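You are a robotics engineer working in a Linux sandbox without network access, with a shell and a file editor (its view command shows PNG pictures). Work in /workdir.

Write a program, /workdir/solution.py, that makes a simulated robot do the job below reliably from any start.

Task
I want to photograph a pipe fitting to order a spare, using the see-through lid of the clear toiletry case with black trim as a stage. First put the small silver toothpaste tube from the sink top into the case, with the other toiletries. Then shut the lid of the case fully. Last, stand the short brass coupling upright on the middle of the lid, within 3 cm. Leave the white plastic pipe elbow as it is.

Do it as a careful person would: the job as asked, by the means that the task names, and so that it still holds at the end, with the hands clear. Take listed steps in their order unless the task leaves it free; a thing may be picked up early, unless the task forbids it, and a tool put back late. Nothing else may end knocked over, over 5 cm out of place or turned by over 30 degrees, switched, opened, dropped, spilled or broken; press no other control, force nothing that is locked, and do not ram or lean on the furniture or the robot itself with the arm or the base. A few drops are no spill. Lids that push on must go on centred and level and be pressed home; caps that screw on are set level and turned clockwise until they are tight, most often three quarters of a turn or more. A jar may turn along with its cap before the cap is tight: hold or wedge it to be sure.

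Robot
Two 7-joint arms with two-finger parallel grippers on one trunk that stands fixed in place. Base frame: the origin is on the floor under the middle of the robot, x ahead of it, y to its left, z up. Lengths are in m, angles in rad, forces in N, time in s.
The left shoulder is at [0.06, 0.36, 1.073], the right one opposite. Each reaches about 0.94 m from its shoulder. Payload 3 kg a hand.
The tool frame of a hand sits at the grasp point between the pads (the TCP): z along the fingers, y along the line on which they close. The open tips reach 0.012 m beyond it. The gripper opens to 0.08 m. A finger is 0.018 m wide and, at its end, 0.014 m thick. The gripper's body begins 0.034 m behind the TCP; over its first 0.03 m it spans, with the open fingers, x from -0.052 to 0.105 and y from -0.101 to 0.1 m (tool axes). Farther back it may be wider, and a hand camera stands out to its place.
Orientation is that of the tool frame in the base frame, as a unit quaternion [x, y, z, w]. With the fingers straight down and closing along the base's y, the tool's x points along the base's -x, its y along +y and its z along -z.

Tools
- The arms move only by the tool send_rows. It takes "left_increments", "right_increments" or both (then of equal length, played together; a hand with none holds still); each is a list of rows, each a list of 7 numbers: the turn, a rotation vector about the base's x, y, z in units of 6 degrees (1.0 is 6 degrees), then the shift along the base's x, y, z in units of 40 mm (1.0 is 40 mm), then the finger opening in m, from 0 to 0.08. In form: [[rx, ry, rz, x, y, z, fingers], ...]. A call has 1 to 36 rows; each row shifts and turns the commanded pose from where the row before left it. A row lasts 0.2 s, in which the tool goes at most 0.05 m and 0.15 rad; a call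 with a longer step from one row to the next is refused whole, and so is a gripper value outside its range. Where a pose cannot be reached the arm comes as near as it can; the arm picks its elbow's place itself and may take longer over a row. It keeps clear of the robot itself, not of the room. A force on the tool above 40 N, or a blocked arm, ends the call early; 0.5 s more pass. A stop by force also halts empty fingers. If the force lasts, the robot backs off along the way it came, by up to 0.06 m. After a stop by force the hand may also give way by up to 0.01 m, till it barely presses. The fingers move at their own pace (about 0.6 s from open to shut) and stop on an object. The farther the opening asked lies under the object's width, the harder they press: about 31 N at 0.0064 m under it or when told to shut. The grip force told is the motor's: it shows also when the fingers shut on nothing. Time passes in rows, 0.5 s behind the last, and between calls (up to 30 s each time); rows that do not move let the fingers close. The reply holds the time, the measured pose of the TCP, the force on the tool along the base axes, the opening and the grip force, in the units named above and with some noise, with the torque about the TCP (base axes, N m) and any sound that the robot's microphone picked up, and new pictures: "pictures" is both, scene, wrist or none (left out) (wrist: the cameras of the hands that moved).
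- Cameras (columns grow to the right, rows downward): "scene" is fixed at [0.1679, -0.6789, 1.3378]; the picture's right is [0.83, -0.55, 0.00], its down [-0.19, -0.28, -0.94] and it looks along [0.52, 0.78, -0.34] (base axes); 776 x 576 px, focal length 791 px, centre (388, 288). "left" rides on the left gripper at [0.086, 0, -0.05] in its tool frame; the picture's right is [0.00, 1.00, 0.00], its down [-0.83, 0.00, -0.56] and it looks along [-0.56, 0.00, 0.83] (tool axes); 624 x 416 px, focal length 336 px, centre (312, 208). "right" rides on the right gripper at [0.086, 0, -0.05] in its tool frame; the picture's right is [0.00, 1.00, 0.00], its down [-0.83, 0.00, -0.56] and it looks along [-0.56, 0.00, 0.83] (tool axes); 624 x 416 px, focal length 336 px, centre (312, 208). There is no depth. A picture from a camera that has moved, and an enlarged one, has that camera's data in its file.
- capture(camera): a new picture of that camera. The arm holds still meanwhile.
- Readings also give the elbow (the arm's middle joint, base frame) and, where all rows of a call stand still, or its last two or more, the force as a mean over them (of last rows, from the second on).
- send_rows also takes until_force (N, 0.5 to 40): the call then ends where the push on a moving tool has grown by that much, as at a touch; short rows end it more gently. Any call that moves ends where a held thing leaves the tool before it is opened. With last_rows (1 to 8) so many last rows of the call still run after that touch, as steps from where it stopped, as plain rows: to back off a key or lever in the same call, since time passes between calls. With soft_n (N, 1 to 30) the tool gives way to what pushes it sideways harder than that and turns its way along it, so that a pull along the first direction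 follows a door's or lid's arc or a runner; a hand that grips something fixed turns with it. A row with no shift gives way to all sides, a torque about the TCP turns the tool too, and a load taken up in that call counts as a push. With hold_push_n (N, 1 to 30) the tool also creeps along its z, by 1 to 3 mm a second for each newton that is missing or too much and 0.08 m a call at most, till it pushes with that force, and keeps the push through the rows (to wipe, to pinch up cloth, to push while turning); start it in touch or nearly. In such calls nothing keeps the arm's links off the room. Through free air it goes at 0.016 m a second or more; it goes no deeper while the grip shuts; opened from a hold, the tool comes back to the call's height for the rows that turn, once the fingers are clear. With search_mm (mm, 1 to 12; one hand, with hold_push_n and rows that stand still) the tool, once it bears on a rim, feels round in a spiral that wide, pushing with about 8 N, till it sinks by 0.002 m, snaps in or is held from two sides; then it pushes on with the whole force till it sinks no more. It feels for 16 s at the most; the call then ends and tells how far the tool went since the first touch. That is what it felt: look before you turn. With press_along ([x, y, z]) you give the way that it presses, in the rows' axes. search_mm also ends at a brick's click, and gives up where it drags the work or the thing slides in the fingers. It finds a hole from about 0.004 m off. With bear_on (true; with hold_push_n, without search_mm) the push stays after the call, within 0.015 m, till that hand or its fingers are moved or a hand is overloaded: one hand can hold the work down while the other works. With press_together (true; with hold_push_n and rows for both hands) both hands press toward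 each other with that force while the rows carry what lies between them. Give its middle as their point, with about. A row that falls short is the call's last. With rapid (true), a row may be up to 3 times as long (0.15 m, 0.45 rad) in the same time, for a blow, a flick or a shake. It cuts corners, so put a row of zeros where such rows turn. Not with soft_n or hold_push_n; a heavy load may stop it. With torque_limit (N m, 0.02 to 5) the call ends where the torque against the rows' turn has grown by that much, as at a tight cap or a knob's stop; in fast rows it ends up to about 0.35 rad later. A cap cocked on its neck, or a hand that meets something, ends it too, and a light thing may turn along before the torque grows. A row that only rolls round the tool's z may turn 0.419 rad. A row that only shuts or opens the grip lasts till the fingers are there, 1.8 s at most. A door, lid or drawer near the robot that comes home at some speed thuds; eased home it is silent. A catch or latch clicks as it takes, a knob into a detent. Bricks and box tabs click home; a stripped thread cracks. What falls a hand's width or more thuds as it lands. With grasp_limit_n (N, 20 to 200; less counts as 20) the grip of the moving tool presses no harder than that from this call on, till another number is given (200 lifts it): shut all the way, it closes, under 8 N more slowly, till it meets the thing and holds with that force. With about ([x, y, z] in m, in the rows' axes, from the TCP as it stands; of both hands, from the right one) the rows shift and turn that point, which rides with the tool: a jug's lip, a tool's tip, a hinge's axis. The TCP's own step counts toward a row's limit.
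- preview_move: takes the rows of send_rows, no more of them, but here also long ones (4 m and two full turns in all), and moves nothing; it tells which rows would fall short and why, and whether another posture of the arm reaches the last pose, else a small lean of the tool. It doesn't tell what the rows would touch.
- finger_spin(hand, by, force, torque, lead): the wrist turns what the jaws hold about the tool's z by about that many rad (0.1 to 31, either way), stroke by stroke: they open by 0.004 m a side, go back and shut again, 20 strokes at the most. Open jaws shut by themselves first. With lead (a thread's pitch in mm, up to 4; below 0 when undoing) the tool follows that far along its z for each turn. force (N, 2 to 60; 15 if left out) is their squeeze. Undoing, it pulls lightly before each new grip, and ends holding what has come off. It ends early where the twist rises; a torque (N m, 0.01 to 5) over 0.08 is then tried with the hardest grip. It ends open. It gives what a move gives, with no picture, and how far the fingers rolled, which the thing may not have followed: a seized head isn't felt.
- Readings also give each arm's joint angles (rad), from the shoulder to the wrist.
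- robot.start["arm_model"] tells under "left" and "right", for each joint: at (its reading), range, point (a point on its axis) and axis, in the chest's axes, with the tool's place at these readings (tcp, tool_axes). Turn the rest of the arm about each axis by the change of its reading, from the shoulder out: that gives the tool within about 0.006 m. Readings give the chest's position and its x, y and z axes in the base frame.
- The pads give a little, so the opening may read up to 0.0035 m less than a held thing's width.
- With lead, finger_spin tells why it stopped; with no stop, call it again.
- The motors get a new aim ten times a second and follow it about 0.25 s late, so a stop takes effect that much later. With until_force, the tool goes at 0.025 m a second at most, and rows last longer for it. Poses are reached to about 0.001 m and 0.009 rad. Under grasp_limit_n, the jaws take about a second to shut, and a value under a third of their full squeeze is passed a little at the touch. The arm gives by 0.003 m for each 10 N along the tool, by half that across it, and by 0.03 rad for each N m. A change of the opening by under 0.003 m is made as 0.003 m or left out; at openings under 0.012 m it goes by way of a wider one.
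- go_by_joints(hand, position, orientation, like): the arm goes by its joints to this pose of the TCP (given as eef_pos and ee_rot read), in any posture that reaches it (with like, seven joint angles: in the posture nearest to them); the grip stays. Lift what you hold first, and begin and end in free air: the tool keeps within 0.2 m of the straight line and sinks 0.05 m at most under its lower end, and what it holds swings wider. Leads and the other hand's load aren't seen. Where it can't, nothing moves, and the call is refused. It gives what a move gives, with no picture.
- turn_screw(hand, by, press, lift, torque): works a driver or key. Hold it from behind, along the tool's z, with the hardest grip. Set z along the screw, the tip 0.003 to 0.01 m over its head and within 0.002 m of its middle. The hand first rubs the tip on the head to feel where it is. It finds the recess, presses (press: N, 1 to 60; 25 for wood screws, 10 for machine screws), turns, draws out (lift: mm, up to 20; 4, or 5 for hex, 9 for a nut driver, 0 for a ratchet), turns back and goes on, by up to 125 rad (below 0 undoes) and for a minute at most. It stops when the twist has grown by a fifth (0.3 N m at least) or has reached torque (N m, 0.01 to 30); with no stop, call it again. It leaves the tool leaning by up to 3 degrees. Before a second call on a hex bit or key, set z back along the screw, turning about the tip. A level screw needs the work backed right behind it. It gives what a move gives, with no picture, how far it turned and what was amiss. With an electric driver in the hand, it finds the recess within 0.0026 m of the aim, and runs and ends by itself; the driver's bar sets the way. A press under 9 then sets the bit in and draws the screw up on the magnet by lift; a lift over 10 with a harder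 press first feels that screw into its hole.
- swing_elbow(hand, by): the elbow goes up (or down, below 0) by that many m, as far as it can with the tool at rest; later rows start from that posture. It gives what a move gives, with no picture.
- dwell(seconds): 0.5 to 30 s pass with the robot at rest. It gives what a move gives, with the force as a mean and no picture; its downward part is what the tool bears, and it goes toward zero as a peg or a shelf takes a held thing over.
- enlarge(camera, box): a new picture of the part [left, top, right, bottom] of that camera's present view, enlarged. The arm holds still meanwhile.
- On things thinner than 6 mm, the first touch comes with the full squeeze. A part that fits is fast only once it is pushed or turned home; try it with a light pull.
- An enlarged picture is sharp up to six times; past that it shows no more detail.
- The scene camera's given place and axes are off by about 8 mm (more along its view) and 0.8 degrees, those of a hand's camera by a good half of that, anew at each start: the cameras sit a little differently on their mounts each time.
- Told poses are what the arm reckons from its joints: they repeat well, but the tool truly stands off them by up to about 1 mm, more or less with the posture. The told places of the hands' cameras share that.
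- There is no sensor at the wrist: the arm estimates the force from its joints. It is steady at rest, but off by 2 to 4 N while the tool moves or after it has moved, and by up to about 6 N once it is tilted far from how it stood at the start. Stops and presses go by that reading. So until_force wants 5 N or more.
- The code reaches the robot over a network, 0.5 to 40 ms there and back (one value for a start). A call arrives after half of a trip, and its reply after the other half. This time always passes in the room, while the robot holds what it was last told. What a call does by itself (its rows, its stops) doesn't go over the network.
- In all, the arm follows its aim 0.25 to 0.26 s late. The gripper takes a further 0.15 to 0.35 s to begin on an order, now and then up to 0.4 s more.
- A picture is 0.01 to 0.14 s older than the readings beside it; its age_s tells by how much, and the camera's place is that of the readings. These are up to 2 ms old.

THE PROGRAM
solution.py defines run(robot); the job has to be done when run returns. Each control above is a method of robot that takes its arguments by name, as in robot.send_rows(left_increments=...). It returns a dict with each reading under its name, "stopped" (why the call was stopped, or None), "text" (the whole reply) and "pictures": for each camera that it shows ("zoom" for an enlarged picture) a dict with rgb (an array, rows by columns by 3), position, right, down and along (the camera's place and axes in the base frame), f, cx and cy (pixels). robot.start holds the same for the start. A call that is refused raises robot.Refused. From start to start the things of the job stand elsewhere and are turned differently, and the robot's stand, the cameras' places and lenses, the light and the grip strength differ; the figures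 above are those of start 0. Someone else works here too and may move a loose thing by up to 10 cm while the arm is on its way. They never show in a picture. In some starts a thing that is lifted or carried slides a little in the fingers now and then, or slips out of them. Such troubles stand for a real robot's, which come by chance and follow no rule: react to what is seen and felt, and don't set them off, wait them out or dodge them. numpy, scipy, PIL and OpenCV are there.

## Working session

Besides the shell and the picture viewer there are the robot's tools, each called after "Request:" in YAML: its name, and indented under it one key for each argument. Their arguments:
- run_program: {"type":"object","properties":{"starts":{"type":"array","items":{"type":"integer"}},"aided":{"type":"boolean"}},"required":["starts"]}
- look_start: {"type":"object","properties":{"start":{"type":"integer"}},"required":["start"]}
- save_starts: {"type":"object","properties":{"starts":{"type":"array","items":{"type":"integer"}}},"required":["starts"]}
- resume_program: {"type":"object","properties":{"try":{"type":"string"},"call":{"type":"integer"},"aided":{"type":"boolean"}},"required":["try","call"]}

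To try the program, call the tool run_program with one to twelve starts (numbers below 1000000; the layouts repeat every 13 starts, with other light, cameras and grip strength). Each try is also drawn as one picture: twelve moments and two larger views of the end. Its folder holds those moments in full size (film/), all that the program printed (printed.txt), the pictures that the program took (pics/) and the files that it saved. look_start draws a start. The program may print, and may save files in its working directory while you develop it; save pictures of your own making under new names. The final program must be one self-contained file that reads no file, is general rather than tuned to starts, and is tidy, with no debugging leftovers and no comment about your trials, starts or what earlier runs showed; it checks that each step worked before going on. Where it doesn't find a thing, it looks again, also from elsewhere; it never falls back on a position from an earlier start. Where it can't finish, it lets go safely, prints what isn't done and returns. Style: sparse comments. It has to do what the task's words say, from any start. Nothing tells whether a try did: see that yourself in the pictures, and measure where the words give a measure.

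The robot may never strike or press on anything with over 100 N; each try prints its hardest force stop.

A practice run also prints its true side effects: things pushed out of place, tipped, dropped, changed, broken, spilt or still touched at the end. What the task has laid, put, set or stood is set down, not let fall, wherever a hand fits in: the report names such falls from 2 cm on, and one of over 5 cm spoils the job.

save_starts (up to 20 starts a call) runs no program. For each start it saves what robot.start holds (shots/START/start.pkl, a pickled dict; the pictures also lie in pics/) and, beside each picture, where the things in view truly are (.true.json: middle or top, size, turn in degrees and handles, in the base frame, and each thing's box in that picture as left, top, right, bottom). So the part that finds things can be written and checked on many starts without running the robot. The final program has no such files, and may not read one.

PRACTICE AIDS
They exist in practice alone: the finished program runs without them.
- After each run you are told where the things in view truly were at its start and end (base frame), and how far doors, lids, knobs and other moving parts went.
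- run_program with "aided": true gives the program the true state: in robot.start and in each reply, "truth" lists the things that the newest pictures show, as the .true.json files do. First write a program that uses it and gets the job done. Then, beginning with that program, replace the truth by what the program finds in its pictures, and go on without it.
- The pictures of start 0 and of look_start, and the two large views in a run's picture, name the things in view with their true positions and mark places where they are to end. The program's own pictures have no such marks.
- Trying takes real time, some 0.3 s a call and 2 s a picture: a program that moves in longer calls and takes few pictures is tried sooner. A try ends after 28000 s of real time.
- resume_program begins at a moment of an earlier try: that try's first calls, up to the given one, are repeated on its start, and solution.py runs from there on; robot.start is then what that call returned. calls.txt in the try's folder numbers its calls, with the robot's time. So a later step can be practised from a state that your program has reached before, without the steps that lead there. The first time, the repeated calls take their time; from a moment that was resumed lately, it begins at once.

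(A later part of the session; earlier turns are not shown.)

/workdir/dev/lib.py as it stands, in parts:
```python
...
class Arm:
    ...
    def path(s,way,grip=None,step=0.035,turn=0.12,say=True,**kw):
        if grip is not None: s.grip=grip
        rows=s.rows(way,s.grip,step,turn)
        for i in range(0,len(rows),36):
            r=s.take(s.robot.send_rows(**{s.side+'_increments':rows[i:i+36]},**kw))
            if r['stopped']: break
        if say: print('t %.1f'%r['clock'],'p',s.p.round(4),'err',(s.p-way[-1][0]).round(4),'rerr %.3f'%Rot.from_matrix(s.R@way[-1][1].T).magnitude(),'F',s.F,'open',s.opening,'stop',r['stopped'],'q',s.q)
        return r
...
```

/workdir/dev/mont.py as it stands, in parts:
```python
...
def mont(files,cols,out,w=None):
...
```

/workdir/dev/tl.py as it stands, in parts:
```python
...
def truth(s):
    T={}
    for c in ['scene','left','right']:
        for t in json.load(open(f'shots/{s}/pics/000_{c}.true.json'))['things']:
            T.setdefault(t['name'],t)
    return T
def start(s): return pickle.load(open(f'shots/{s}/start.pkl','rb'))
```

```bash
cd /workdir; cat dev/e3.py; echo ------; cat dev/e6.py; echo -----; cat dev/geo.py; echo ----; cat dev/ba.py; echo ----; cat dev/model0.py; cat dev/tl.py; cat dev/mont.py
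```

```text
def snap(robot,arm,tag):
    r=robot.send_rows(right_increments=[[0,0,0,0,0,0,arm.grip]],pictures='both'); arm.take(r)
    print('##',tag,'call text:',[l for l in r['text'].split('\n') if 'sound' in l or 'heard' in l])
    for n in ['travel toothpaste','clear toiletry case','clear toiletry case lid','brass coupling']:
        t=thing(r,n)
        if t: print('   ',n,{k:t[k] for k in('centre','yaw','tilt','now','pivot') if k in t})
    return r
def frame(r):
    lid=thing(r,'clear toiletry case lid')
    P=np.array(lid['pivot']); v=unit(lid['axis']); u=np.cross(v,UP)
    return P,np.array([u,v,UP]).T
def run(robot):
    P,B=frame(robot.start); C=lambda *a: P+B@np.array(a)/1000
    arm=Arm(robot,'right')
    t=thing(robot.start,'travel toothpaste'); c=np.array(t['centre']); d=rz(rad(t['yaw']))[:,0]
    cap_far=d@B[:,0]>0
    far=d if cap_far else -d
    s=0.055 if cap_far else 0.061
    beta=rad(15); y=np.cross(UP,far)
    R=rax(y,-beta)@rz(np.arctan2(far[1],far[0]))@DOWN
    g=c-far*s+UP*0.005
    print('toolz',R[:,2],'far',far)
    r=arm.move(g+UP*0.10,R,grip=0.055); r=snap(robot,arm,'above')
    pv=robot.preview_move(right_increments=[[0,0,0,0,0,-2,0.05],[0,0,0,12,0,0,0.05]]); print(pv)
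    t=thing(r,'travel toothpaste'); print('moved',np.array(t['centre'])-c)
    arm.move(g,step=0.02); snap(robot,arm,'at')
    arm.fingers(0.0)
    T0=np.array([far,y,UP]).T
    Rrel=T0.T@arm.R; prel=T0.T@(arm.p-c)
    arm.move(g+UP*0.03,step=0.015); snap(robot,arm,'lifted')
    T=B@Rot.from_euler('ZYX',[np.pi/2+rad(3),rad(21),rad(-48)]).as_matrix()
    Rr=T@Rrel; pr=C(-24,-57,23)
    print('release',pr,Rr[:,2],np.degrees(split(Rr)[1]),'tube centre',B.T@(pr-T@prel-P))
    arm.path([(np.r_[g[:2],P[2]+0.07],R),(pr+B@[-0.12,0,0.09],Rr),(pr+B@[-0.03,0,0.07],Rr)]); snap(robot,arm,'pre')
    arm.move(pr+B@[-0.005,0,0.012],step=0.015); snap(robot,arm,'near')
    arm.move(pr,step=0.004,until_force=5); snap(robot,arm,'in')
    arm.fingers(arm.opening+0.008); snap(robot,arm,'open')
    arm.move(arm.p+B@[-0.03,0,0.05],step=0.015); snap(robot,arm,'out')
    p,R=look_pose(C(-220,0,200),C(-30,0,0),B[:,1])
    arm.move(p,R,grip=0.08); snap(robot,arm,'look')
------
def frame(r):
    lid=thing(r,'clear toiletry case lid')
    P=np.array(lid['pivot']); v=unit(lid['axis']); u=np.cross(v,UP)
    return P,np.array([u,v,UP]).T
def run(robot):
    P,B=frame(robot.start); C=lambda *a: P+B@np.array(a)/1000
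    arm=Arm(robot,'right'); yaw=np.arctan2(B[1,0],B[0,0])
    def st(r):
        l=thing(r,'clear toiletry case lid'); c=thing(r,'clear toiletry case')
        print('   tcp',(B.T@(arm.p-P)*1000).round(1),'lid',l['now'],'piv',(B.T@(np.array(l['pivot'])-P)*1000).round(0),'tilt',c['tilt'],c['yaw'],'F',(B.T@arm.F).round(1),'op',arm.opening,[x[:90] for x in r['text'].split('\n') if not x.startswith(('left','right','chest','clock'))])
        return l['now']
    L=lambda th,a,v,h: C(-a*np.cos(rad(th))+h*np.sin(rad(th)),v,a*np.sin(rad(th))+h*np.cos(rad(th)))
    H=lambda tilt,y=90: join(-B[:,1]*rad(tilt),yaw+rad(y))
    st(arm.move(L(92.3,140,-5,-20),H(22),grip=0.035,pictures='wrist'))
    st(arm.move(L(92.3,88,-5,-10),H(22),step=0.01,say=False,pictures='wrist'))
    st(arm.fingers(0.0,grasp_limit_n=20,pictures='wrist'))
    st(arm.move(L(92.3,86.5,-5,-10),H(22),step=0.005,say=False))
    for th in (88,82,75,65,55,45,38):
        k=(92.3-th)/(92.3-38)
        st(arm.move(L(th,86.5+1.5*k,-5,-10+2*k),H(22+26*k),step=0.005,turn=0.04,say=False))
    st(arm.fingers(0.03))
    st(arm.move(L(38,112,-5,-8),step=0.01,say=False))
    R=H(25)
    ty=B@np.array([np.cos(rad(25)),0,np.sin(rad(25))])
    tip=lambda th,gap: L(th,82,-5,-8)-R[:,2]*(0.020+gap/1000)-ty*0.004
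    st(arm.move(tip(38,15),R,grip=0.0,say=False,pictures='wrist'))
    for th in (38,32,26,20,14,8,4,2,0,-1,-2):
        st(arm.move(tip(th,0),R,step=0.005,say=False))
    st(arm.move(tip(0,45),R,step=0.015,say=False,pictures='both'))
    R=H(15)
    top=C(-33,-25,23)-R@[0,0,0.012]+UP*0.004
    st(arm.move(top+UP*0.015,R,say=False))
    for f in(6,6,6):
        st(arm.move(top-UP*0.012,R,step=0.002,until_force=f,say=False)); 
    st(arm.move(arm.p+UP*0.04,R,step=0.01,say=False))
    p,R=look_pose(C(-220,0,200),C(-30,0,0),B[:,1])
    st(arm.move(p,R,grip=0.08,pictures='both'))
-----
import numpy as np
from scipy.spatial import ConvexHull
from scipy.spatial.transform import Rotation as Rot
def hull(pts):
    e=ConvexHull(np.array(pts,float)).equations; return np.unique(e.round(4),axis=0)
def box(x0,x1,y0,y1,z0,z1): return [(x,y,z) for x in(x0,x1) for y in(y0,y1) for z in(z0,z1)]
def hand(op):
    H=[hull([(sx*x,sy*y,z) for x,y,z in[(18,95,-34),(21,101,-43),(29,98,-90),(32,85,-110)] for sx in(1,-1) for sy in(1,-1)]),
       hull(box(-52,-28,-16,16,-86,-48)),hull([(x,y,z) for x,z in[(93,-48),(107,-69),(85,-85),(70,-64)] for y in(-14,14)]),
       hull([(x,y,z) for x,z in[(28,-101),(28,-88),(80,-80),(78,-70)] for y in(-6,6)]),hull(box(-45,45,-90,90,-230,-108))]
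    for s in(1,-1):
        H.append(hull([(sx*x,s*(op/2+y),z) for x,y,z in[(9,0,12),(9,14.5,12),(9,0,-8),(10.5,26.5,-22),(10.5,26.5,-34),(10.5,10,-34)] for sx in(1,-1)]))
    return H
def sd(H,X): return np.min([(X@e[:,:3].T+e[:,3]).max(1) for e in H],axis=0)
def lid(a,vv,h,ang=92.3):
    t=np.radians(ang); return np.stack(np.broadcast_arrays(-a*np.cos(t)+h*np.sin(t),vv,a*np.sin(t)+h*np.cos(t)),-1).reshape(-1,3)
def lidpts(ang=92.3):
    vs=np.linspace(-93,93,48); hs=np.interp(abs(vs),[0,35,62,78,93],[24,24,22,16,0])
    L=[lid(a,vs,hs,ang) for a in np.linspace(0,72,10)]
    L=[lid(a,vs,hs,ang) for a in (72,)]+[lid(a,vs,0*vs-0.5,ang) for a in np.linspace(0,72,19)]
    w=np.linspace(-29,29,16)
    L+=[lid(a,w,0*w+h,ang) for a,h in[(88,-14),(88,-3),(76,-14),(82,-14)]]
    vs=np.linspace(-78,78,40)
    for da,dh in[(0,0)]:
        L.append(lid(np.interp(abs(vs),[0,20,40,60,78],[83,82,80,77,73])+da,vs,np.interp(abs(vs),[0,20,40,60,78],[-8,-6,-1,8,18])+dh,ang))
    return np.vstack(L)
def body():
    L=[]
    for z in(-2,-12,-25,-40):
        w=np.interp(-z,[0,50],[0,6])
        for o in(-2,2):
            vs=np.linspace(-94,94,48);us=np.linspace(-68,2,18)
            L+=[np.c_[0*vs-67.5-w+o,vs,0*vs+z],np.c_[0*vs+1.5+w+o,vs,0*vs+z],np.c_[us,0*us-95-w+o,0*us+z],np.c_[us,0*us+95+w+o,0*us+z]]
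    vs=np.linspace(-94,94,48);L+=[np.c_[0*vs-76,vs,0*vs-2],np.c_[0*us-0+us,0*us-102,0*us-2]]
    return np.vstack(L)
P=np.array([0.794,-0.021,0.957]);v=np.array([-0.222,0.975,0]);u=np.cross(v,[0,0,1]);B=np.array([u,v,[0,0,1]])
def room():
    ys=np.linspace(-0.35,0.13,70);L=[]
    for x,z in[(0.857,0.97),(0.857,0.985),(0.875,0.985),(0.9,0.985)]: L.append(np.c_[0*ys+x,ys,0*ys+z])
    zs=np.linspace(0.98,1.3,30)
    for x,y in[(0.885,0.03),(0.885,0.08),(0.885,0.13),(0.93,-0.02),(0.93,-0.08),(0.93,-0.14),(0.9,-0.18),(0.9,-0.24)]: L.append(np.c_[0*zs+x,0*zs+y,zs])
    t=np.linspace(-0.5,np.pi,25); L.append(np.c_[0.765-0.07*np.cos(t),0*t+0.19,1.02+0.075*np.sin(t)])
    t=np.linspace(0,1,10);L.append(np.c_[0*t+0.826,0.095+0.06*t,0*t+0.97])
    return (np.vstack(L)-P)@B.T*1000
def contents():
    g=np.array([(a,b) for a in np.linspace(-16,16,6) for b in np.linspace(-80,80,28)]);c,s=np.cos(0.087),np.sin(0.087)
    A=np.c_[-26+g[:,0]*c-g[:,1]*s,4+g[:,0]*s+g[:,1]*c,0*g[:,0]-43]
    g=np.array([(a,b) for a in np.linspace(-68,-52,4) for b in np.linspace(10,70,12)])
    return np.vstack([A,np.c_[g,-45+(g[:,1]-10)*0.2]])
----
import numpy as np, cv2, pickle, json
from scipy.spatial.transform import Rotation as Rot
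from scipy.optimize import least_squares
from PIL import Image
def load(fn):
    d=json.load(open(fn[:-4]+'.json')); d={k:np.array(v) if isinstance(v,list) else v for k,v in d.items()}
    d['rgb']=np.array(Image.open(fn).convert('RGB')); return d
def axes(p):
    A=np.array([p['right'],p['down'],p['along']]).T
    U,_,Vt=np.linalg.svd(A); return U@Vt
def fix(p,m):
    A=axes(p); q=dict(p); q['position']=p['position']+A@m[:3]
    A=A@Rot.from_rotvec(m[3:]).as_matrix(); q['right'],q['down'],q['along']=A.T; return q
def proj(p,X):
    c=(np.asarray(X)-p['position'])@np.array([p['right'],p['down'],p['along']]).T
    return c[...,:2]/c[...,2:]*p['f']+[p['cx'],p['cy']]
def rays(p,uv):
    uv=np.atleast_2d(uv).astype(float); d=((uv[:,0:1]-p['cx'])*p['right']+(uv[:,1:2]-p['cy'])*p['down'])/p['f']+p['along']
    return d/np.linalg.norm(d,axis=1,keepdims=True)
def matches(pics,maskf=None):
    sift=cv2.SIFT_create(contrastThreshold=0.02); K=[]
    for p in pics:
        g=cv2.cvtColor(p['rgb'],cv2.COLOR_RGB2GRAY); m=np.full(g.shape,255,np.uint8)
        if p['f']<400: m[290:,:210]=0; m[290:,414:]=0
        k,d=sift.detectAndCompute(g,m); K.append((np.array([x.pt for x in k])+0.25,d))
    M=[];bf=cv2.BFMatcher()
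    for i in range(len(pics)):
        for j in range(i):
            if np.linalg.norm(pics[i]['position']-pics[j]['position'])<0.02 or K[i][1] is None or K[j][1] is None: continue
            mm=[a for a,b in bf.knnMatch(K[i][1],K[j][1],k=2) if a.distance<0.75*b.distance]
            if len(mm)<5: continue
            a=K[i][0][[m.queryIdx for m in mm]]; b=K[j][0][[m.trainIdx for m in mm]]
            M.append((i,j,a,b))
    return M
def epi(pics,M,m):
    P=[fix(p,m) for p in pics]; out=[]
    for i,j,a,b in M:
        ra,rb=rays(P[i],a),rays(P[j],b); t=P[j]['position']-P[i]['position']; t/=np.linalg.norm(t)
        na,nb=np.cross(t,ra),np.cross(t,rb)
        out.append((na*rb).sum(1)/np.sqrt((na**2).sum(1)/P[j]['f']**2+(nb**2).sum(1)/P[i]['f']**2))
    return np.concatenate(out)
def calib(pics):
    M=matches(pics); m=np.zeros(6)
    for sc in [6,3,1,0.5]:
        r=least_squares(lambda m:np.r_[epi(pics,M,m),m/([0.005]*3+[0.008]*3)*0.3],m,loss='cauchy',f_scale=sc,x_scale=0.005); m=r.x
    e=epi(pics,M,m); return m,(np.abs(e)<1).sum(),len(e),np.median(np.abs(e[np.abs(e)<3]))
def tri(obs):
    A=np.zeros((3,3));b=np.zeros(3)
    for p,uv in obs:
        d=rays(p,uv)[0];Q=np.eye(3)-np.outer(d,d);A+=Q;b+=Q@p['position']
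    X=np.linalg.solve(A,b); return X,[float(np.linalg.norm(proj(p,X)-uv).round(1)) for p,uv in obs]
----
import sys;sys.path.insert(0,'dev')
from ba import *
S=pickle.load(open('runs/002_start0/e1.pkl','rb'))
m=np.array([ 0.00058121, -0.00516532, -0.00056458,  0.00972724, -0.0058458 ,-0.00032443])
W=[fix(s[0],m) for s in S];Z=[fix(s[1],m) for s in S]
P=np.array([0.794,-0.021,0.957]);v=np.array([-0.222,0.975,0]);u=np.cross(v,[0,0,1]);B=np.array([u,v,[0,0,1]])
def lid(a,vv,h,ang=92.3):
    t=np.radians(ang); return np.stack(np.broadcast_arrays(-a*np.cos(t)+h*np.sin(t),vv,a*np.sin(t)+h*np.cos(t)),-1)
def sym(vs,hs): vs=np.array(vs,float);hs=np.array(hs,float); return np.r_[-vs[::-1],vs[1:]],np.r_[hs[::-1],hs[1:]]
def lines():
    L=[]
    for s in (1,-1):
        L.append([(-67.5,90*s,-2),(-71,96,-25),(-73,100,-50),(-74,100,-70),(-73,96,-93)]*np.array([1,1,1.]));L[-1][1:,1]*=s
        b=L[-1].copy();b[:,0]=-66-b[:,0];L.append(b)
        L.append(np.array([(-43.3,99*s,-48),(-43.3,96*s,-2),(-22.9,96*s,-2),(-22.9,99*s,-48)]))
    vs,hs=sym([0,35,62,78,90],[21,20.5,18.5,13,2])
    for a in (-1.5,67.5): L.append(lid(a,vs,hs))
    vs,hs=sym([0,35,62,78,91],[23,22.5,20.5,15,3])
    for a in (23.5,43.5): L.append(lid(a,vs,hs))
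    vs,hs=sym([0,20,40,60,76],[0,2,6,12,18]); _,As=sym([0,20,40,60,76],[82,81,79,76,72])
    L.append(lid(As,vs,hs))
    return L
def over(p,L,S=2):
    im=cv2.resize(p['rgb'],None,fx=S,fy=S,interpolation=cv2.INTER_CUBIC)
    im=(255*(im/255.)**0.7).astype(np.uint8)
    for l in L:
        uv=proj(p,np.array(l)/1000@B+P)*S-0.5
        cv2.polylines(im,[np.round(uv*8).astype(np.int32)],False,(0,255,0),1,cv2.LINE_AA,3)
        for q in uv: cv2.circle(im,tuple(np.round(q).astype(int)),2,(255,0,0),-1)
    return im
if __name__=='__main__':
    from mont import mont
    L=lines()
    ims=[Image.fromarray(over(W[i],L,3)[390:1248,450:1400]).rotate(180) for i in (0,1,5,6)]
    mont(ims,2,'/tmp/a.png')
import json,pickle,numpy as np
def truth(s):
    T={}
    for c in ['scene','left','right']:
        for t in json.load(open(f'shots/{s}/pics/000_{c}.true.json'))['things']:
            T.setdefault(t['name'],t)
    return T
def start(s): return pickle.load(open(f'shots/{s}/start.pkl','rb'))
import sys
from PIL import Image, ImageDraw
def mont(files,cols,out,w=None):
    ims=[Image.open(f).convert('RGB') if isinstance(f,str) else f for f in files]
    if w: ims=[i.resize((w,int(i.height*w/i.width)),Image.LANCZOS) for i in ims]
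    W=max(i.width for i in ims);H=max(i.height for i in ims)
    M=Image.new('RGB',(W*cols,H*((len(ims)+cols-1)//cols)))
    for k,i in enumerate(ims):
        M.paste(i,(k%cols*W,k//cols*H))
        if isinstance(files[k],str): ImageDraw.Draw(M).text((k%cols*W+3,k//cols*H+3),files[k][-32:],fill=(255,255,0))
    M.save(out)
if __name__=='__main__':
    a=sys.argv; mont(a[4:],int(a[2]),a[1],int(a[3]) or None)
```

View /workdir/start0/pics/000_scene.png

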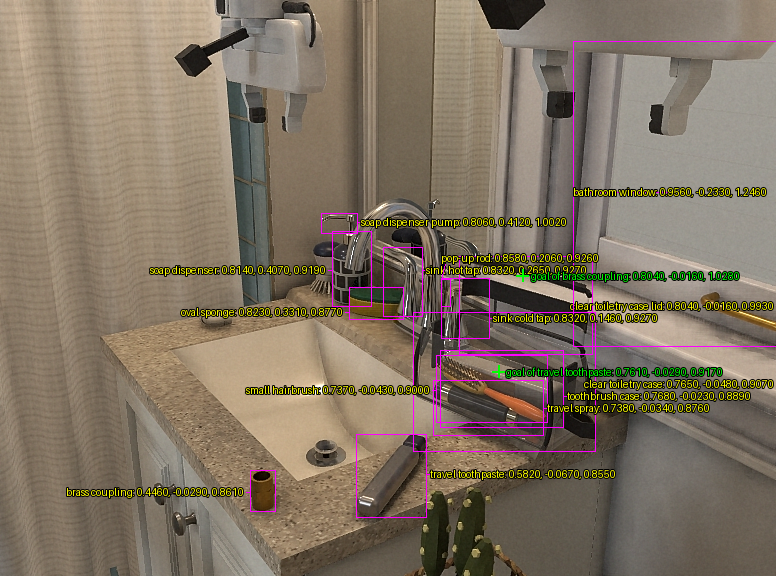

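```bash
cd /workdir; python3 - <<'E'
import sys;sys.path.insert(0,'dev')
from tl import *
from mont import mont
for s in range(13):
    T=truth(s);S=start(s)
    print(s,'R',S['right_eef_pos'],S['right_ee_rot'],'L',S['left_eef_pos'])
    for n in ['travel toothpaste','brass coupling','clear toiletry case','clear toiletry case lid']:
        t=T.get(n)
        if t: print('    ',n,{k:t[k] for k in('centre','yaw','pivot') if k in t})
print(truth(0).keys())
print(json.dumps(truth(0)['clear toiletry case']),json.dumps(truth(0)['clear toiletry case lid']))
mont([f'shots/{s}/pics/000_right.png' for s in range(13)],4,'/tmp/a.png',480)
E
cat dev/e1.py; ls runs/002_start0/pics | head -40
```

```text
0 R [0.5846, -0.3146, 1.267] [0.0, 1.0, 0.0, 0.0] L [0.5742, 0.1798, 1.2074]
     travel toothpaste {'centre': [0.582, -0.067, 0.855], 'yaw': 33.0}
     brass coupling {'centre': [0.446, -0.029, 0.861], 'yaw': -170.0}
     clear toiletry case {'centre': [0.765, -0.048, 0.907], 'yaw': -77.0}
     clear toiletry case lid {'centre': [0.804, -0.016, 0.993], 'pivot': [0.794, -0.021, 0.957]}
1 R [0.5613, -0.2384, 1.2685] [0.0, 1.0, -0.001, 0.0] L [0.547, 0.202, 1.2435]
     travel toothpaste {'centre': [0.528, -0.056, 0.855], 'yaw': 179.0}
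     brass coupling {'centre': [0.624, -0.009, 0.861], 'yaw': 157.0}
     clear toiletry case {'centre': [0.715, 0.002, 0.907], 'yaw': -77.0}
     clear toiletry case lid {'centre': [0.754, 0.034, 0.993], 'pivot': [0.744, 0.029, 0.957]}
2 R [0.4556, -0.1674, 1.2916] [0.0, 1.0, 0.0, 0.0] L [0.5543, 0.208, 1.2933]
     travel toothpaste {'centre': [0.549, -0.033, 0.855], 'yaw': 159.0}
     brass coupling {'centre': [0.351, 0.017, 0.861], 'yaw': -38.0}
     clear toiletry case {'centre': [0.665, 0.002, 0.907], 'yaw': -77.0}
     clear toiletry case lid {'centre': [0.704, 0.034, 0.993], 'pivot': [0.694, 0.029, 0.957]}
3 R [0.55, -0.2198, 1.249] [0.0, 1.0, -0.001, 0.0] L [0.6158, 0.3089, 1.2246]
     travel toothpaste {'centre': [0.553, 0.001, 0.855], 'yaw': 152.0}
     brass coupling {'centre': [0.441, -0.032, 0.861], 'yaw': -137.0}
     clear toiletry case {'centre': [0.715, 0.002, 0.907], 'yaw': -77.0}
     clear toiletry case lid {'centre': [0.754, 0.034, 0.993], 'pivot': [0.744, 0.029, 0.957]}
4 R [0.4934, -0.2048, 1.2599] [0.0, 1.0, -0.001, 0.0] L [0.6204, 0.2803, 1.2265]
     travel toothpaste {'centre': [0.596, -0.009, 0.855], 'yaw': -156.0}
     brass coupling {'centre': [0.425, -0.038, 0.861], 'yaw': -24.0}
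     clear toiletry case {'centre': [0.716, 0.002, 0.907], 'yaw': -78.0}
     clear toiletry case lid {'centre': [0.756, 0.033, 0.993], 'pivot': [0.745, 0.029, 0.957]}
5 R [0.447, -0.1895, 1.2806] [0.001, 1.0, 0.0, 0.001] L [0.4993, 0.2054, 1.2791]
     travel toothpaste {'centre': [0.601, 0.016, 0.855], 'yaw': -172.0}
     brass coupling {'centre': [0.454, 0.038, 0.861], 'yaw': -11.0}
     clear toiletry case {'centre': [0.765, 0.002, 0.907], 'yaw': -77.0}
     clear toiletry case lid {'centre': [0.804, 0.034, 0.993], 'pivot': [0.794, 0.029, 0.957]}
6 R [0.558, -0.2948, 1.2995] [0.001, 1.0, 0.0, 0.0] L [0.4983, 0.1886, 1.237]
     travel toothpaste {'centre': [0.467, -0.007, 0.855], 'yaw': -131.0}
     brass coupling {'centre': [0.557, -0.056, 0.861], 'yaw': 140.0}
     clear toiletry case {'centre': [0.715, 0.002, 0.907], 'yaw': -77.0}
     clear toiletry case lid {'centre': [0.754, 0.034, 0.993], 'pivot': [0.744, 0.029, 0.957]}
7 R [0.5398, -0.2195, 1.2462] [0.0, 1.0, 0.0, 0.0] L [0.528, 0.2621, 1.2193]
     travel toothpaste {'centre': [0.486, 0.0, 0.855], 'yaw': -39.0}
     brass coupling {'centre': [0.362, -0.055, 0.861], 'yaw': -175.0}
     clear toiletry case {'centre': [0.665, 0.002, 0.907], 'yaw': -77.0}
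     clear toiletry case lid {'centre': [0.704, 0.034, 0.993], 'pivot': [0.694, 0.029, 0.957]}
8 R [0.4698, -0.1208, 1.2734] [0.0, 1.0, 0.0, 0.0] L [0.534, 0.2298, 1.2106]
     travel toothpaste {'centre': [0.639, 0.042, 0.855], 'yaw': -60.0}
     brass coupling {'centre': [0.506, 0.076, 0.861], 'yaw': 158.0}
     clear toiletry case {'centre': [0.765, 0.052, 0.907], 'yaw': -77.0}
     clear toiletry case lid {'centre': [0.804, 0.084, 0.993], 'pivot': [0.794, 0.079, 0.957]}
9 R [0.5013, -0.2477, 1.2027] [0.0, 1.0, 0.0, 0.0] L [0.5749, 0.2365, 1.3]
     travel toothpaste {'centre': [0.471, -0.012, 0.855], 'yaw': 74.0}
     brass coupling {'centre': [0.386, -0.048, 0.861], 'yaw': -82.0}
     clear toiletry case {'centre': [0.665, 0.002, 0.907], 'yaw': -77.0}
     clear toiletry case lid {'centre': [0.704, 0.034, 0.993], 'pivot': [0.694, 0.029, 0.957]}
10 R [0.5521, -0.2342, 1.285] [0.0, 1.0, 0.0, 0.0] L [0.4548, 0.1691, 1.31]
     travel toothpaste {'centre': [0.6, -0.054, 0.855], 'yaw': 14.0}
     brass coupling {'centre': [0.447, -0.101, 0.861], 'yaw': 3.0}
     clear toiletry case {'centre': [0.765, -0.048, 0.907], 'yaw': -77.0}
     clear toiletry case lid {'centre': [0.804, -0.016, 0.993], 'pivot': [0.794, -0.021, 0.957]}
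11 R [0.6101, -0.2582, 1.2894] [0.0, 1.0, 0.0, 0.0] L [0.5895, 0.3052, 1.2896]
     travel toothpaste {'centre': [0.539, -0.005, 0.855], 'yaw': -25.0}
     brass coupling {'centre': [0.645, 0.017, 0.861], 'yaw': -100.0}
     clear toiletry case {'centre': [0.715, 0.002, 0.907], 'yaw': -77.0}
     clear toiletry case lid {'centre': [0.754, 0.034, 0.993], 'pivot': [0.744, 0.029, 0.957]}
12 R [0.5623, -0.2309, 1.2361] [0.0, 1.0, 0.0, 0.0] L [0.6206, 0.2941, 1.264]
     travel toothpaste {'centre': [0.601, 0.004, 0.855], 'yaw': 144.0}
     brass coupling {'centre': [0.506, 0.031, 0.861], 'yaw': -165.0}
     clear toiletry case {'centre': [0.715, 0.002, 0.907], 'yaw': -77.0}
     clear toiletry case lid {'centre': [0.754, 0.034, 0.993], 'pivot': [0.744, 0.029, 0.957]}
dict_keys(['travel toothpaste', 'clear toiletry case', 'clear toiletry case lid', 'brass coupling', 'bathroom window', 'sink cold tap', 'soap dispenser pump', 'sink hot tap', 'pop-up rod', 'small hairbrush', 'toothbrush case', 'travel spray', 'oval sponge', 'soap dispenser'])
{"name": "clear toiletry case", "centre": [0.765, -0.048, 0.907], "size": [0.246, 0.09, 0.095], "yaw": -77.0, "tilt": 0, "foot_top_z": [0.86, 0.955], "box": [413, 312, 595, 451]} {"name": "clear toiletry case lid", "centre": [0.804, -0.016, 0.993], "handles": [[0.789, -0.022, 1.039]], "moves": "turns", "axis": [-0.22, 0.97, 0.0], "pivot": [0.794, -0.021, 0.957], "now": 92.3, "shut_open": [0.0, 95.0], "box": [459, 256, 592, 354]}
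def run(robot):
    print(type(robot.start['truth']), [t['name'] for t in robot.start['truth']])
    lid=thing(robot.start,'clear toiletry case lid')
    P=np.array(lid['pivot']); v=unit(lid['axis']); u=np.cross(v,UP)
    C=lambda a,b,c: P+a*u+b*v+c*UP
    arm=Arm(robot,'right'); shots=[]
    arm.fingers(0.08)
    views=[(C(-0.25,0,0.22),C(-0.03,0,0),v),(C(-0.22,-0.0,0.09),C(-0.03,0,-0.01),v),(C(-0.15,0,0.22),C(-0.03,0,-0.03),v),(C(-0.04,0,0.24),C(-0.0,0,-0.03),v),
      (C(-0.04,-0.15,0.24),C(-0.03,0,0),-u),(C(-0.04,-0.25,0.14),C(-0.03,0,0),-u),(C(-0.04,-0.3,0.03),C(-0.03,0,-0.04),-u),(C(-0.04,-0.25,0.18),C(-0.03,0,0),-u),(C(-0.2,-0.18,0.18),C(-0.03,0,0),unit(v-u))]
    for cam,tg,rh in views:
        p,R=look_pose(cam,tg,rh)
        print('tcp',p.round(3),'toolz',R[:,2].round(2))
        r=arm.move(p,R,pictures='both')
        print(r['text'] if not shots else '')
        pic=r['pictures']['right']
        z=robot.enlarge(camera='right',box=[156,104,468,312])
        shots.append((pic,z['pictures']['zoom'],r['pictures']['scene']))
        print({k:(x.shape if k=='rgb' else x) for k,x in z['pictures']['zoom'].items()})
    pickle.dump(shots,open('e1.pkl','wb'))
000_left.json
000_left.png
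000_right.json
000_right.png
000_scene.json
000_scene.png
002_right.json
002_right.png
002_scene.json
002_scene.png
003_zoom.json
003_zoom.png
004_right.json
004_right.png
004_scene.json
004_scene.png
005_zoom.json
005_zoom.png
006_right.json
006_right.png
006_scene.json
006_scene.png
007_zoom.json
007_zoom.png
008_right.json
008_right.png
008_scene.json
008_scene.png
009_zoom.json
009_zoom.png
010_right.json
010_right.png
010_scene.json
010_scene.png
011_zoom.json
011_zoom.png
012_right.json
012_right.png
012_scene.json
012_scene.png
```

View /tmp/a.png

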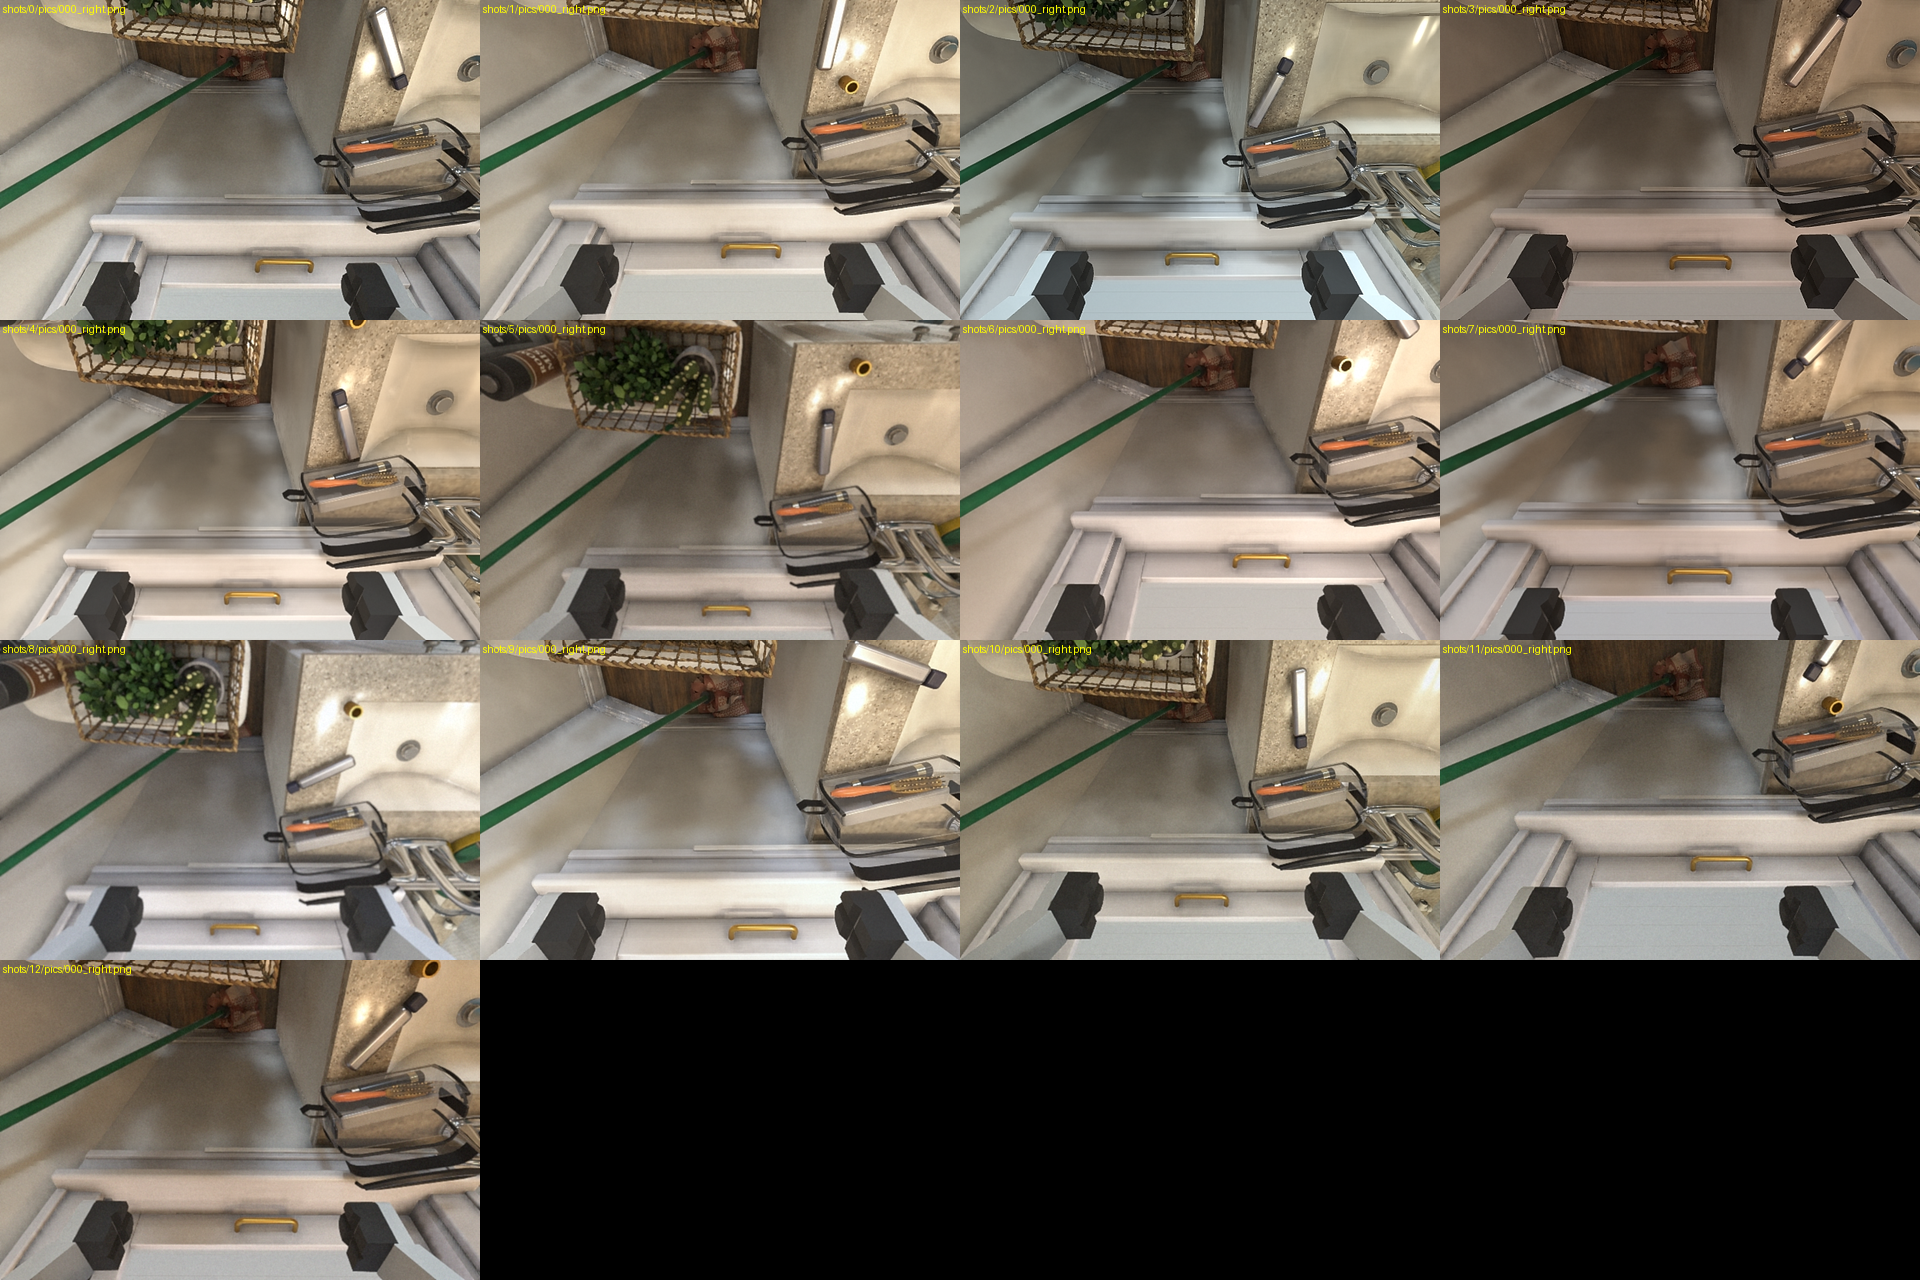

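```bash
cd /workdir; python3 - <<'E'
import sys;sys.path.insert(0,'dev')
from tl import *
from scipy.spatial.transform import Rotation as Rot
np.set_printoptions(precision=4,suppress=True)
for s in range(13):
    S=start(s);p=S['pictures']['right'];R=Rot.from_quat(S['right_ee_rot']).as_matrix()
    print(s,R.T@(np.array(p['position'])-S['right_eef_pos']),R.T@p['right'],R.T@p['along'],p['f'],p['cx'],p['cy'],p['rgb'].shape)
print(S.keys(),p.keys())
print(S['arm_model']['right'])
print(S['text'])
E
cat dev/opt1.py; cat runs/009_start8/printed.txt | cut -c1-220 | tail -40
```

```text
0 [ 0.0855  0.0005 -0.051 ] [0.0001 1.     0.0003] [-0.5632 -0.0001  0.8263] 335.5 312.0 208.0 (416, 624, 3)
1 [ 0.0863 -0.001  -0.0512] [ 0.0007  1.     -0.0012] [-0.5622  0.0014  0.827 ] 335.5 312.0 208.0 (416, 624, 3)
2 [ 0.0857 -0.001  -0.0514] [ 0.0008  1.     -0.0015] [-0.5605  0.0016  0.8282] 335.5 312.0 208.0 (416, 624, 3)
3 [ 0.0868 -0.0002 -0.0501] [ 0.0031  1.     -0.0016] [-0.5622  0.0031  0.8271] 335.5 312.0 208.0 (416, 624, 3)
4 [ 0.0852  0.0002 -0.0513] [ 0.0011  1.     -0.0001] [-0.561   0.0008  0.8278] 335.5 312.0 208.0 (416, 624, 3)
5 [ 0.0869  0.0002 -0.0514] [-0.0004  1.     -0.0017] [-0.5625  0.0012  0.8268] 335.5 312.0 208.0 (416, 624, 3)
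6 [ 0.0856 -0.0006 -0.051 ] [ 0.0002  1.     -0.0001] [-0.562   0.0001  0.8272] 335.5 312.0 208.0 (416, 624, 3)
7 [ 0.0866  0.0008 -0.0513] [-0.0012  1.     -0.0005] [-0.5626 -0.0003  0.8268] 335.5 312.0 208.0 (416, 624, 3)
8 [ 0.0863  0.001  -0.0508] [ 0.0012  1.     -0.0009] [-0.5614  0.0014  0.8275] 335.5 312.0 208.0 (416, 624, 3)
9 [ 0.0864  0.0007 -0.0511] [-0.0004  1.     -0.0002] [-0.562  -0.0001  0.8271] 335.5 312.0 208.0 (416, 624, 3)
10 [ 0.0852 -0.0004 -0.0513] [-0.0001  1.      0.0001] [-0.5613 -0.0001  0.8276] 335.5 312.0 208.0 (416, 624, 3)
11 [ 0.0863  0.0004 -0.0509] [-0.0003  1.      0.    ] [-0.5617 -0.0002  0.8274] 335.5 312.0 208.0 (416, 624, 3)
12 [ 0.0863 -0.0005 -0.051 ] [0.0006 1.     0.0004] [-0.562  -0.0001  0.8271] 335.5 312.0 208.0 (416, 624, 3)
dict_keys(['stopped', 'text', 'clock', 'left_eef_pos', 'left_ee_rot', 'left_contact_force', 'left_ft_torque', 'left_opening', 'left_gripper_force', 'left_joint angles', 'left_elbow', 'right_eef_pos', 'right_ee_rot', 'right_contact_force', 'right_ft_torque', 'right_opening', 'right_gripper_force', 'right_joint angles', 'right_elbow', 'chest position', 'chest axes', 'pictures', 'arm_model']) dict_keys(['position', 'right', 'down', 'along', 'f', 'cx', 'cy', 'age_s', 'rgb'])
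{'at': [0.14434, -0.1309, 0.09931, 1.79507, 0.01274, 1.47672, 0.24138], 'range': [[-2.86234, 2.86234], [-1.72788, 1.72788], [-2.86234, 2.86234], [0.10472, 3.03687], [-2.86234, 2.86234], [-0.57596, 3.12414], [-3.64774, 2.07694]], 'point': [[0.06, -0.36, 0.0], [0.06, -0.36, 0.0], [0.0192, -0.3659, 0.3133], [0.0985, -0.3461, 0.324], [0.477, -0.2517, 0.3701], [0.477, -0.2517, 0.3701], [0.5625, -0.2307, 0.2631]], 'axis': [[0.0, 0.0, 1.0], [-0.1438, 0.9896, 0.0], [-0.1292, -0.0188, 0.9914], [-0.2405, 0.9706, -0.0129], [0.9667, 0.2383, -0.0938], [-0.2393, 0.9709, -0.0002], [0.0002, -0.0002, -1.0]], 'slides': [False, False, False, False, False, False, False], 'tcp': [0.5625, -0.2307, 0.1631], 'tool_axes': [[-1.0, -0.0002, -0.0002], [-0.0002, 1.0, -0.0002], [0.0002, -0.0002, -1.0]]}
clock: 0.0
left_eef_pos: [0.6206, 0.2941, 1.264]
left_ee_rot: [0.0, 1.0, 0.0, 0.0]
left_contact_force: [0.0, 0.0, 0.0]
left_ft_torque: [0.0, 0.0, 0.0]
left_opening: 0.08
left_gripper_force: 0.1
left_joint angles: [0.035, 0.033, 0.084, 1.531, -0.002, 1.578, 0.119]
left_elbow: [0.152, 0.3501, 1.3861]
right_eef_pos: [0.5623, -0.2309, 1.2361]
right_ee_rot: [0.0, 1.0, 0.0, 0.0]
right_contact_force: [0.0, 0.0, 0.0]
right_ft_torque: [0.0, 0.0, 0.0]
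right_opening: 0.08
right_gripper_force: 0.0
right_joint angles: [0.145, -0.131, 0.099, 1.794, 0.012, 1.477, 0.241]
right_elbow: [0.098, -0.346, 1.397]
chest position: [0.0, 0.0, 1.0729]
chest axes: [[1.0, -0.0002, 0.0], [0.0002, 1.0, 0.0], [0.0, 0.0, 1.0]]
import sys;sys.path.insert(0,'dev')
from geo import *
from scipy.optimize import minimize
LID,BODY,ROOM,CONT=lidpts(),body(),room(),contents()
OBS=np.vstack([LID,BODY,ROOM,CONT]);H=hand(33);TB=[hull(box(-72.5,72.5,-13,13,-11,11))]
def pose(x,camside,beta,s):
    # tube frame: x toward far (low) end ; yaw, dip, roll
    yaw,dip,roll=np.radians(x[3:6])
    T=Rot.from_euler('ZYX',[np.pi/2+yaw,dip,roll]).as_matrix()   # x~+v, z up
    z=T@[np.sin(beta),0,-np.cos(beta)]; xx=T@[np.cos(beta),0,np.sin(beta)]*camside
    R=np.array([xx,np.cross(z,xx),z]).T
    tcp=x[:3]+T@[-s,0,3+4*np.sin(beta)]
    return T,R,tcp
def cons(x,a,m):
    T,R,tcp=pose(x,*a)
    dh=sd(H,(OBS-tcp)@R)-m
    dt=sd(TB,(np.vstack([LID,BODY])-x[:3])@T)-m
    dc=sd(TB,(CONT-x[:3])@T)
    cs=np.array(box(-72.5,72.5,-13,13,-11,11))@T.T+x[:3]
    k=lambda d:np.sort(d)[:8]
    n=len(LID);n2=n+len(BODY)
    return np.r_[k(dh[:n]),k(dh[n:n2]),k(dh[n2:]),k(dt),cs[:,2]+43,cs[:,1]+93-m,93-m-cs[:,1],cs[:,0]+66,-cs[:,0]]
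if __name__=='__main__':
  rng=np.random.default_rng(0)
  for camside,beta,s,m,op in[(-1,0,55,5,33),(-1,15,55,5,33),(-1,30,55,5,33),(-1,15,55,3,33),(-1,15,55,7,33),(-1,15,62,5,28),(-1,15,38,5,33),(-1,15,0,5,33),(1,45,55,5,33)]:
     H[:]=hand(op)
     a=(camside,np.radians(beta),s);best=None
     for k in range(6):
        x0=np.array([-33,rng.uniform(-15,15),20,rng.uniform(-10,10),rng.uniform(0,25),rng.uniform(-60,-20)])
        r=minimize(lambda x:x[2],x0,method='SLSQP',constraints={'type':'ineq','fun':lambda x:cons(x,a,m)},options={'maxiter':60,'eps':1e-2})
        if cons(r.x,a,m).min()>-0.3 and(best is None or r.x[2]<best[2]): best=r.x
     if best is not None: print(camside,beta,s,m,'fall %.0f'%(best[2]+32),best.round(0),'toolz',pose(best,*a)[1][:,2].round(2),'tcp',pose(best,*a)[2].round(0),flush=True)
t 4.1 p [0.7814 0.0716 1.0969] err [ 0.0003  0.0007 -0.0008] rerr 0.004 F [ 1.7 -0.1 -0.5] open 0.0352 stop None q [0.452, 0.876, 0.237, 0.803, -0.344, 1.124, -1.127]
   tcp [-13.9  -4.4 139.9] lid 92.3 piv [0. 0. 0.] tilt 0 -77.0 F [ 1.6 -0.5 -0.5] op 0.0352 []
   tcp [-6.1 -5.3 88.8] lid 92.3 piv [0. 0. 0.] tilt 0 -77.0 F [0.6 0.4 0.8] op 0.0352 []
fingers 0.0 0.0176 21.9 [1.4 0.2 1.2] None
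   tcp [-6.  -5.4 89.3] lid 92.5 piv [0. 0. 0.] tilt 0 -77.0 F [ 1.4 -0.1  1.2] op 0.0176 []
   tcp [-6.4 -5.5 89. ] lid 91.6 piv [0. 0. 0.] tilt 0 -77.0 F [ 1.9 -1.7  5.1] op 0.0176 []
   tcp [-13.   -5.5  88.5] lid 87.3 piv [0. 0. 0.] tilt 0 -77.0 F [ 3.1 -0.8  7.6] op 0.0174 []
   tcp [-21.6  -5.2  87.1] lid 81.6 piv [0. 0. 0.] tilt 0 -77.0 F [ 4.1 -2.8 11.4] op 0.0172 []
   tcp [-32.6  -5.   83.7] lid 68.1 piv [ 5. -0.  0.] tilt 3 -77.0 F [ 0.7 -2.7 11.6] op 0.0167 []
   tcp [-44.2  -4.3  69.9] lid 41.2 piv [19.  1.  0.] tilt 10 -77.0 F [2.4 0.2 6.1] op 0.0154 []
   tcp [-57.5  -4.2  64. ] lid 40.9 piv [11.  2.  1.] tilt 5 -77.0 F [2.4 0.3 4.3] op 0.0154 []
   tcp [-67.9  -4.7  57. ] lid 39.3 piv [6. 1. 0.] tilt 2 -77.0 F [1.  1.2 3.9] op 0.0154 []
   tcp [-74.9  -4.6  49.4] lid 35.0 piv [4. 1. 0.] tilt 0 -77.0 F [ 2.3 -0.7  6.9] op 0.0156 []
fingers 0.03 0.0296 0.0 [ 3.9 -0.7  0.7] None
   tcp [-75.2  -4.6  49.3] lid 35.2 piv [3. 1. 0.] tilt 0 -77.0 F [ 3.6 -1.5  0.7] op 0.0296 []
   tcp [-91.8  -6.9  58.8] lid 35.2 piv [3. 1. 0.] tilt 0 -77.0 F [ 3.3  0.6 -1.2] op 0.0296 []
   tcp [-88.   -3.6  74.5] lid 35.2 piv [3. 1. 0.] tilt 0 -77.0 F [ 1.8 -0.8  0.1] op 0.0 []
   tcp [-81.7  -5.6  60.2] lid 35.2 piv [3. 1. 0.] tilt 0 -77.0 F [2.1 0.4 1.4] op 0.0 []
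   tcp [-85.7  -5.2  54. ] lid 33.4 piv [4. 1. 0.] tilt 0 -77.0 F [2.2 0.1 1.2] op 0.0 []
   tcp [-90.1  -4.8  44.9] lid 26.6 piv [4. 1. 0.] tilt 0 -77.0 F [2.  1.2 1. ] op 0.0 []
   tcp [-91.8  -5.4  37.2] lid 21.0 piv [6. 1. 0.] tilt 0 -77.0 F [1.9 1.  0.4] op 0.0 []
   tcp [-93.3  -4.6  28.1] lid 14.7 piv [7. 1. 0.] tilt 0 -77.0 F [1.5 1.7 0. ] op 0.0 []
   tcp [-94.1  -5.   19.9] lid 10.5 piv [9. 2. 0.] tilt 0 -77.0 F [ 1.7  0.7 -0.3] op 0.0 []
   tcp [-94.5  -4.9  14.1] lid 7.1 piv [10.  2.  0.] tilt 0 -77.0 F [ 0.7  0.7 -0.1] op 0.0 []
   tcp [-94.8  -4.8  11.6] lid 2.6 piv [10.  2.  0.] tilt 0 -77.0 F [ 0.9  0.9 -0.4] op 0.0 []
   tcp [-93.6  -4.7  10.6] lid 2.3 piv [10.  2.  0.] tilt 0 -77.0 F [-0.4  1.2  2.3] op 0.0 []
   tcp [-94.1  -4.9   9.7] lid 1.9 piv [10.  2.  0.] tilt 0 -77.0 F [-0.6  1.5  6.6] op 0.0 []
   tcp [-93.3  -4.8   6.9] lid -0.0 piv [10.  2.  0.] tilt 0 -77.0 F [-0.9  0.4 10. ] op 0.0 ['heard: click']
   tcp [-113.6   -5.7   42.7] lid -0.0 piv [11.  2.  0.] tilt 0 -77.0 F [ 2.5 -0.1 -0.2] op 0.0 []
   tcp [-35.6 -24.6  54.5] lid -0.0 piv [11.  2.  0.] tilt 0 -77.0 F [ 0.3  0.1 -1.4] op 0.0 []
   tcp [-35.9 -24.9  36.4] lid -0.0 piv [11.  2.  0.] tilt 0 -77.0 F [0.6 0.5 1.8] op 0.0 ['stopped in row 12 (right hand): the force on the tool changed by as much as was asked; the']
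   tcp [-36.  -24.9  36.3] lid -0.0 piv [11.  2.  0.] tilt 0 -77.0 F [1.2 0.2 1.1] op 0.0 ['stopped in row 4 (right hand): the force on the tool changed by as much as was asked; the ']
   tcp [-36.1 -24.8  36.3] lid -0.0 piv [11.  2.  0.] tilt 0 -77.0 F [1.  0.6 1.1] op 0.0 ['stopped in row 4 (right hand): the force on the tool changed by as much as was asked; the ']
   tcp [-36.1 -24.9  75.1] lid -0.0 piv [11.  2.  0.] tilt 0 -77.0 F [ 1.6  0.9 -1. ] op 0.0 []
t 41.2 p [0.6707 0.0503 1.1218] err [ 0.0006 -0.0006  0.0003] rerr 0.007 F [ 1.5  0.4 -0.4] open 0.0798 stop None q [0.572, 0.499, 0.044, 1.279, -0.084, 1.21, 0.412]
   tcp [-126.6   -0.7  164.8] lid -0.0 piv [11.  2.  0.] tilt 0 -77.0 F [ 1.6  0.1 -0.4] op 0.0798 []
```

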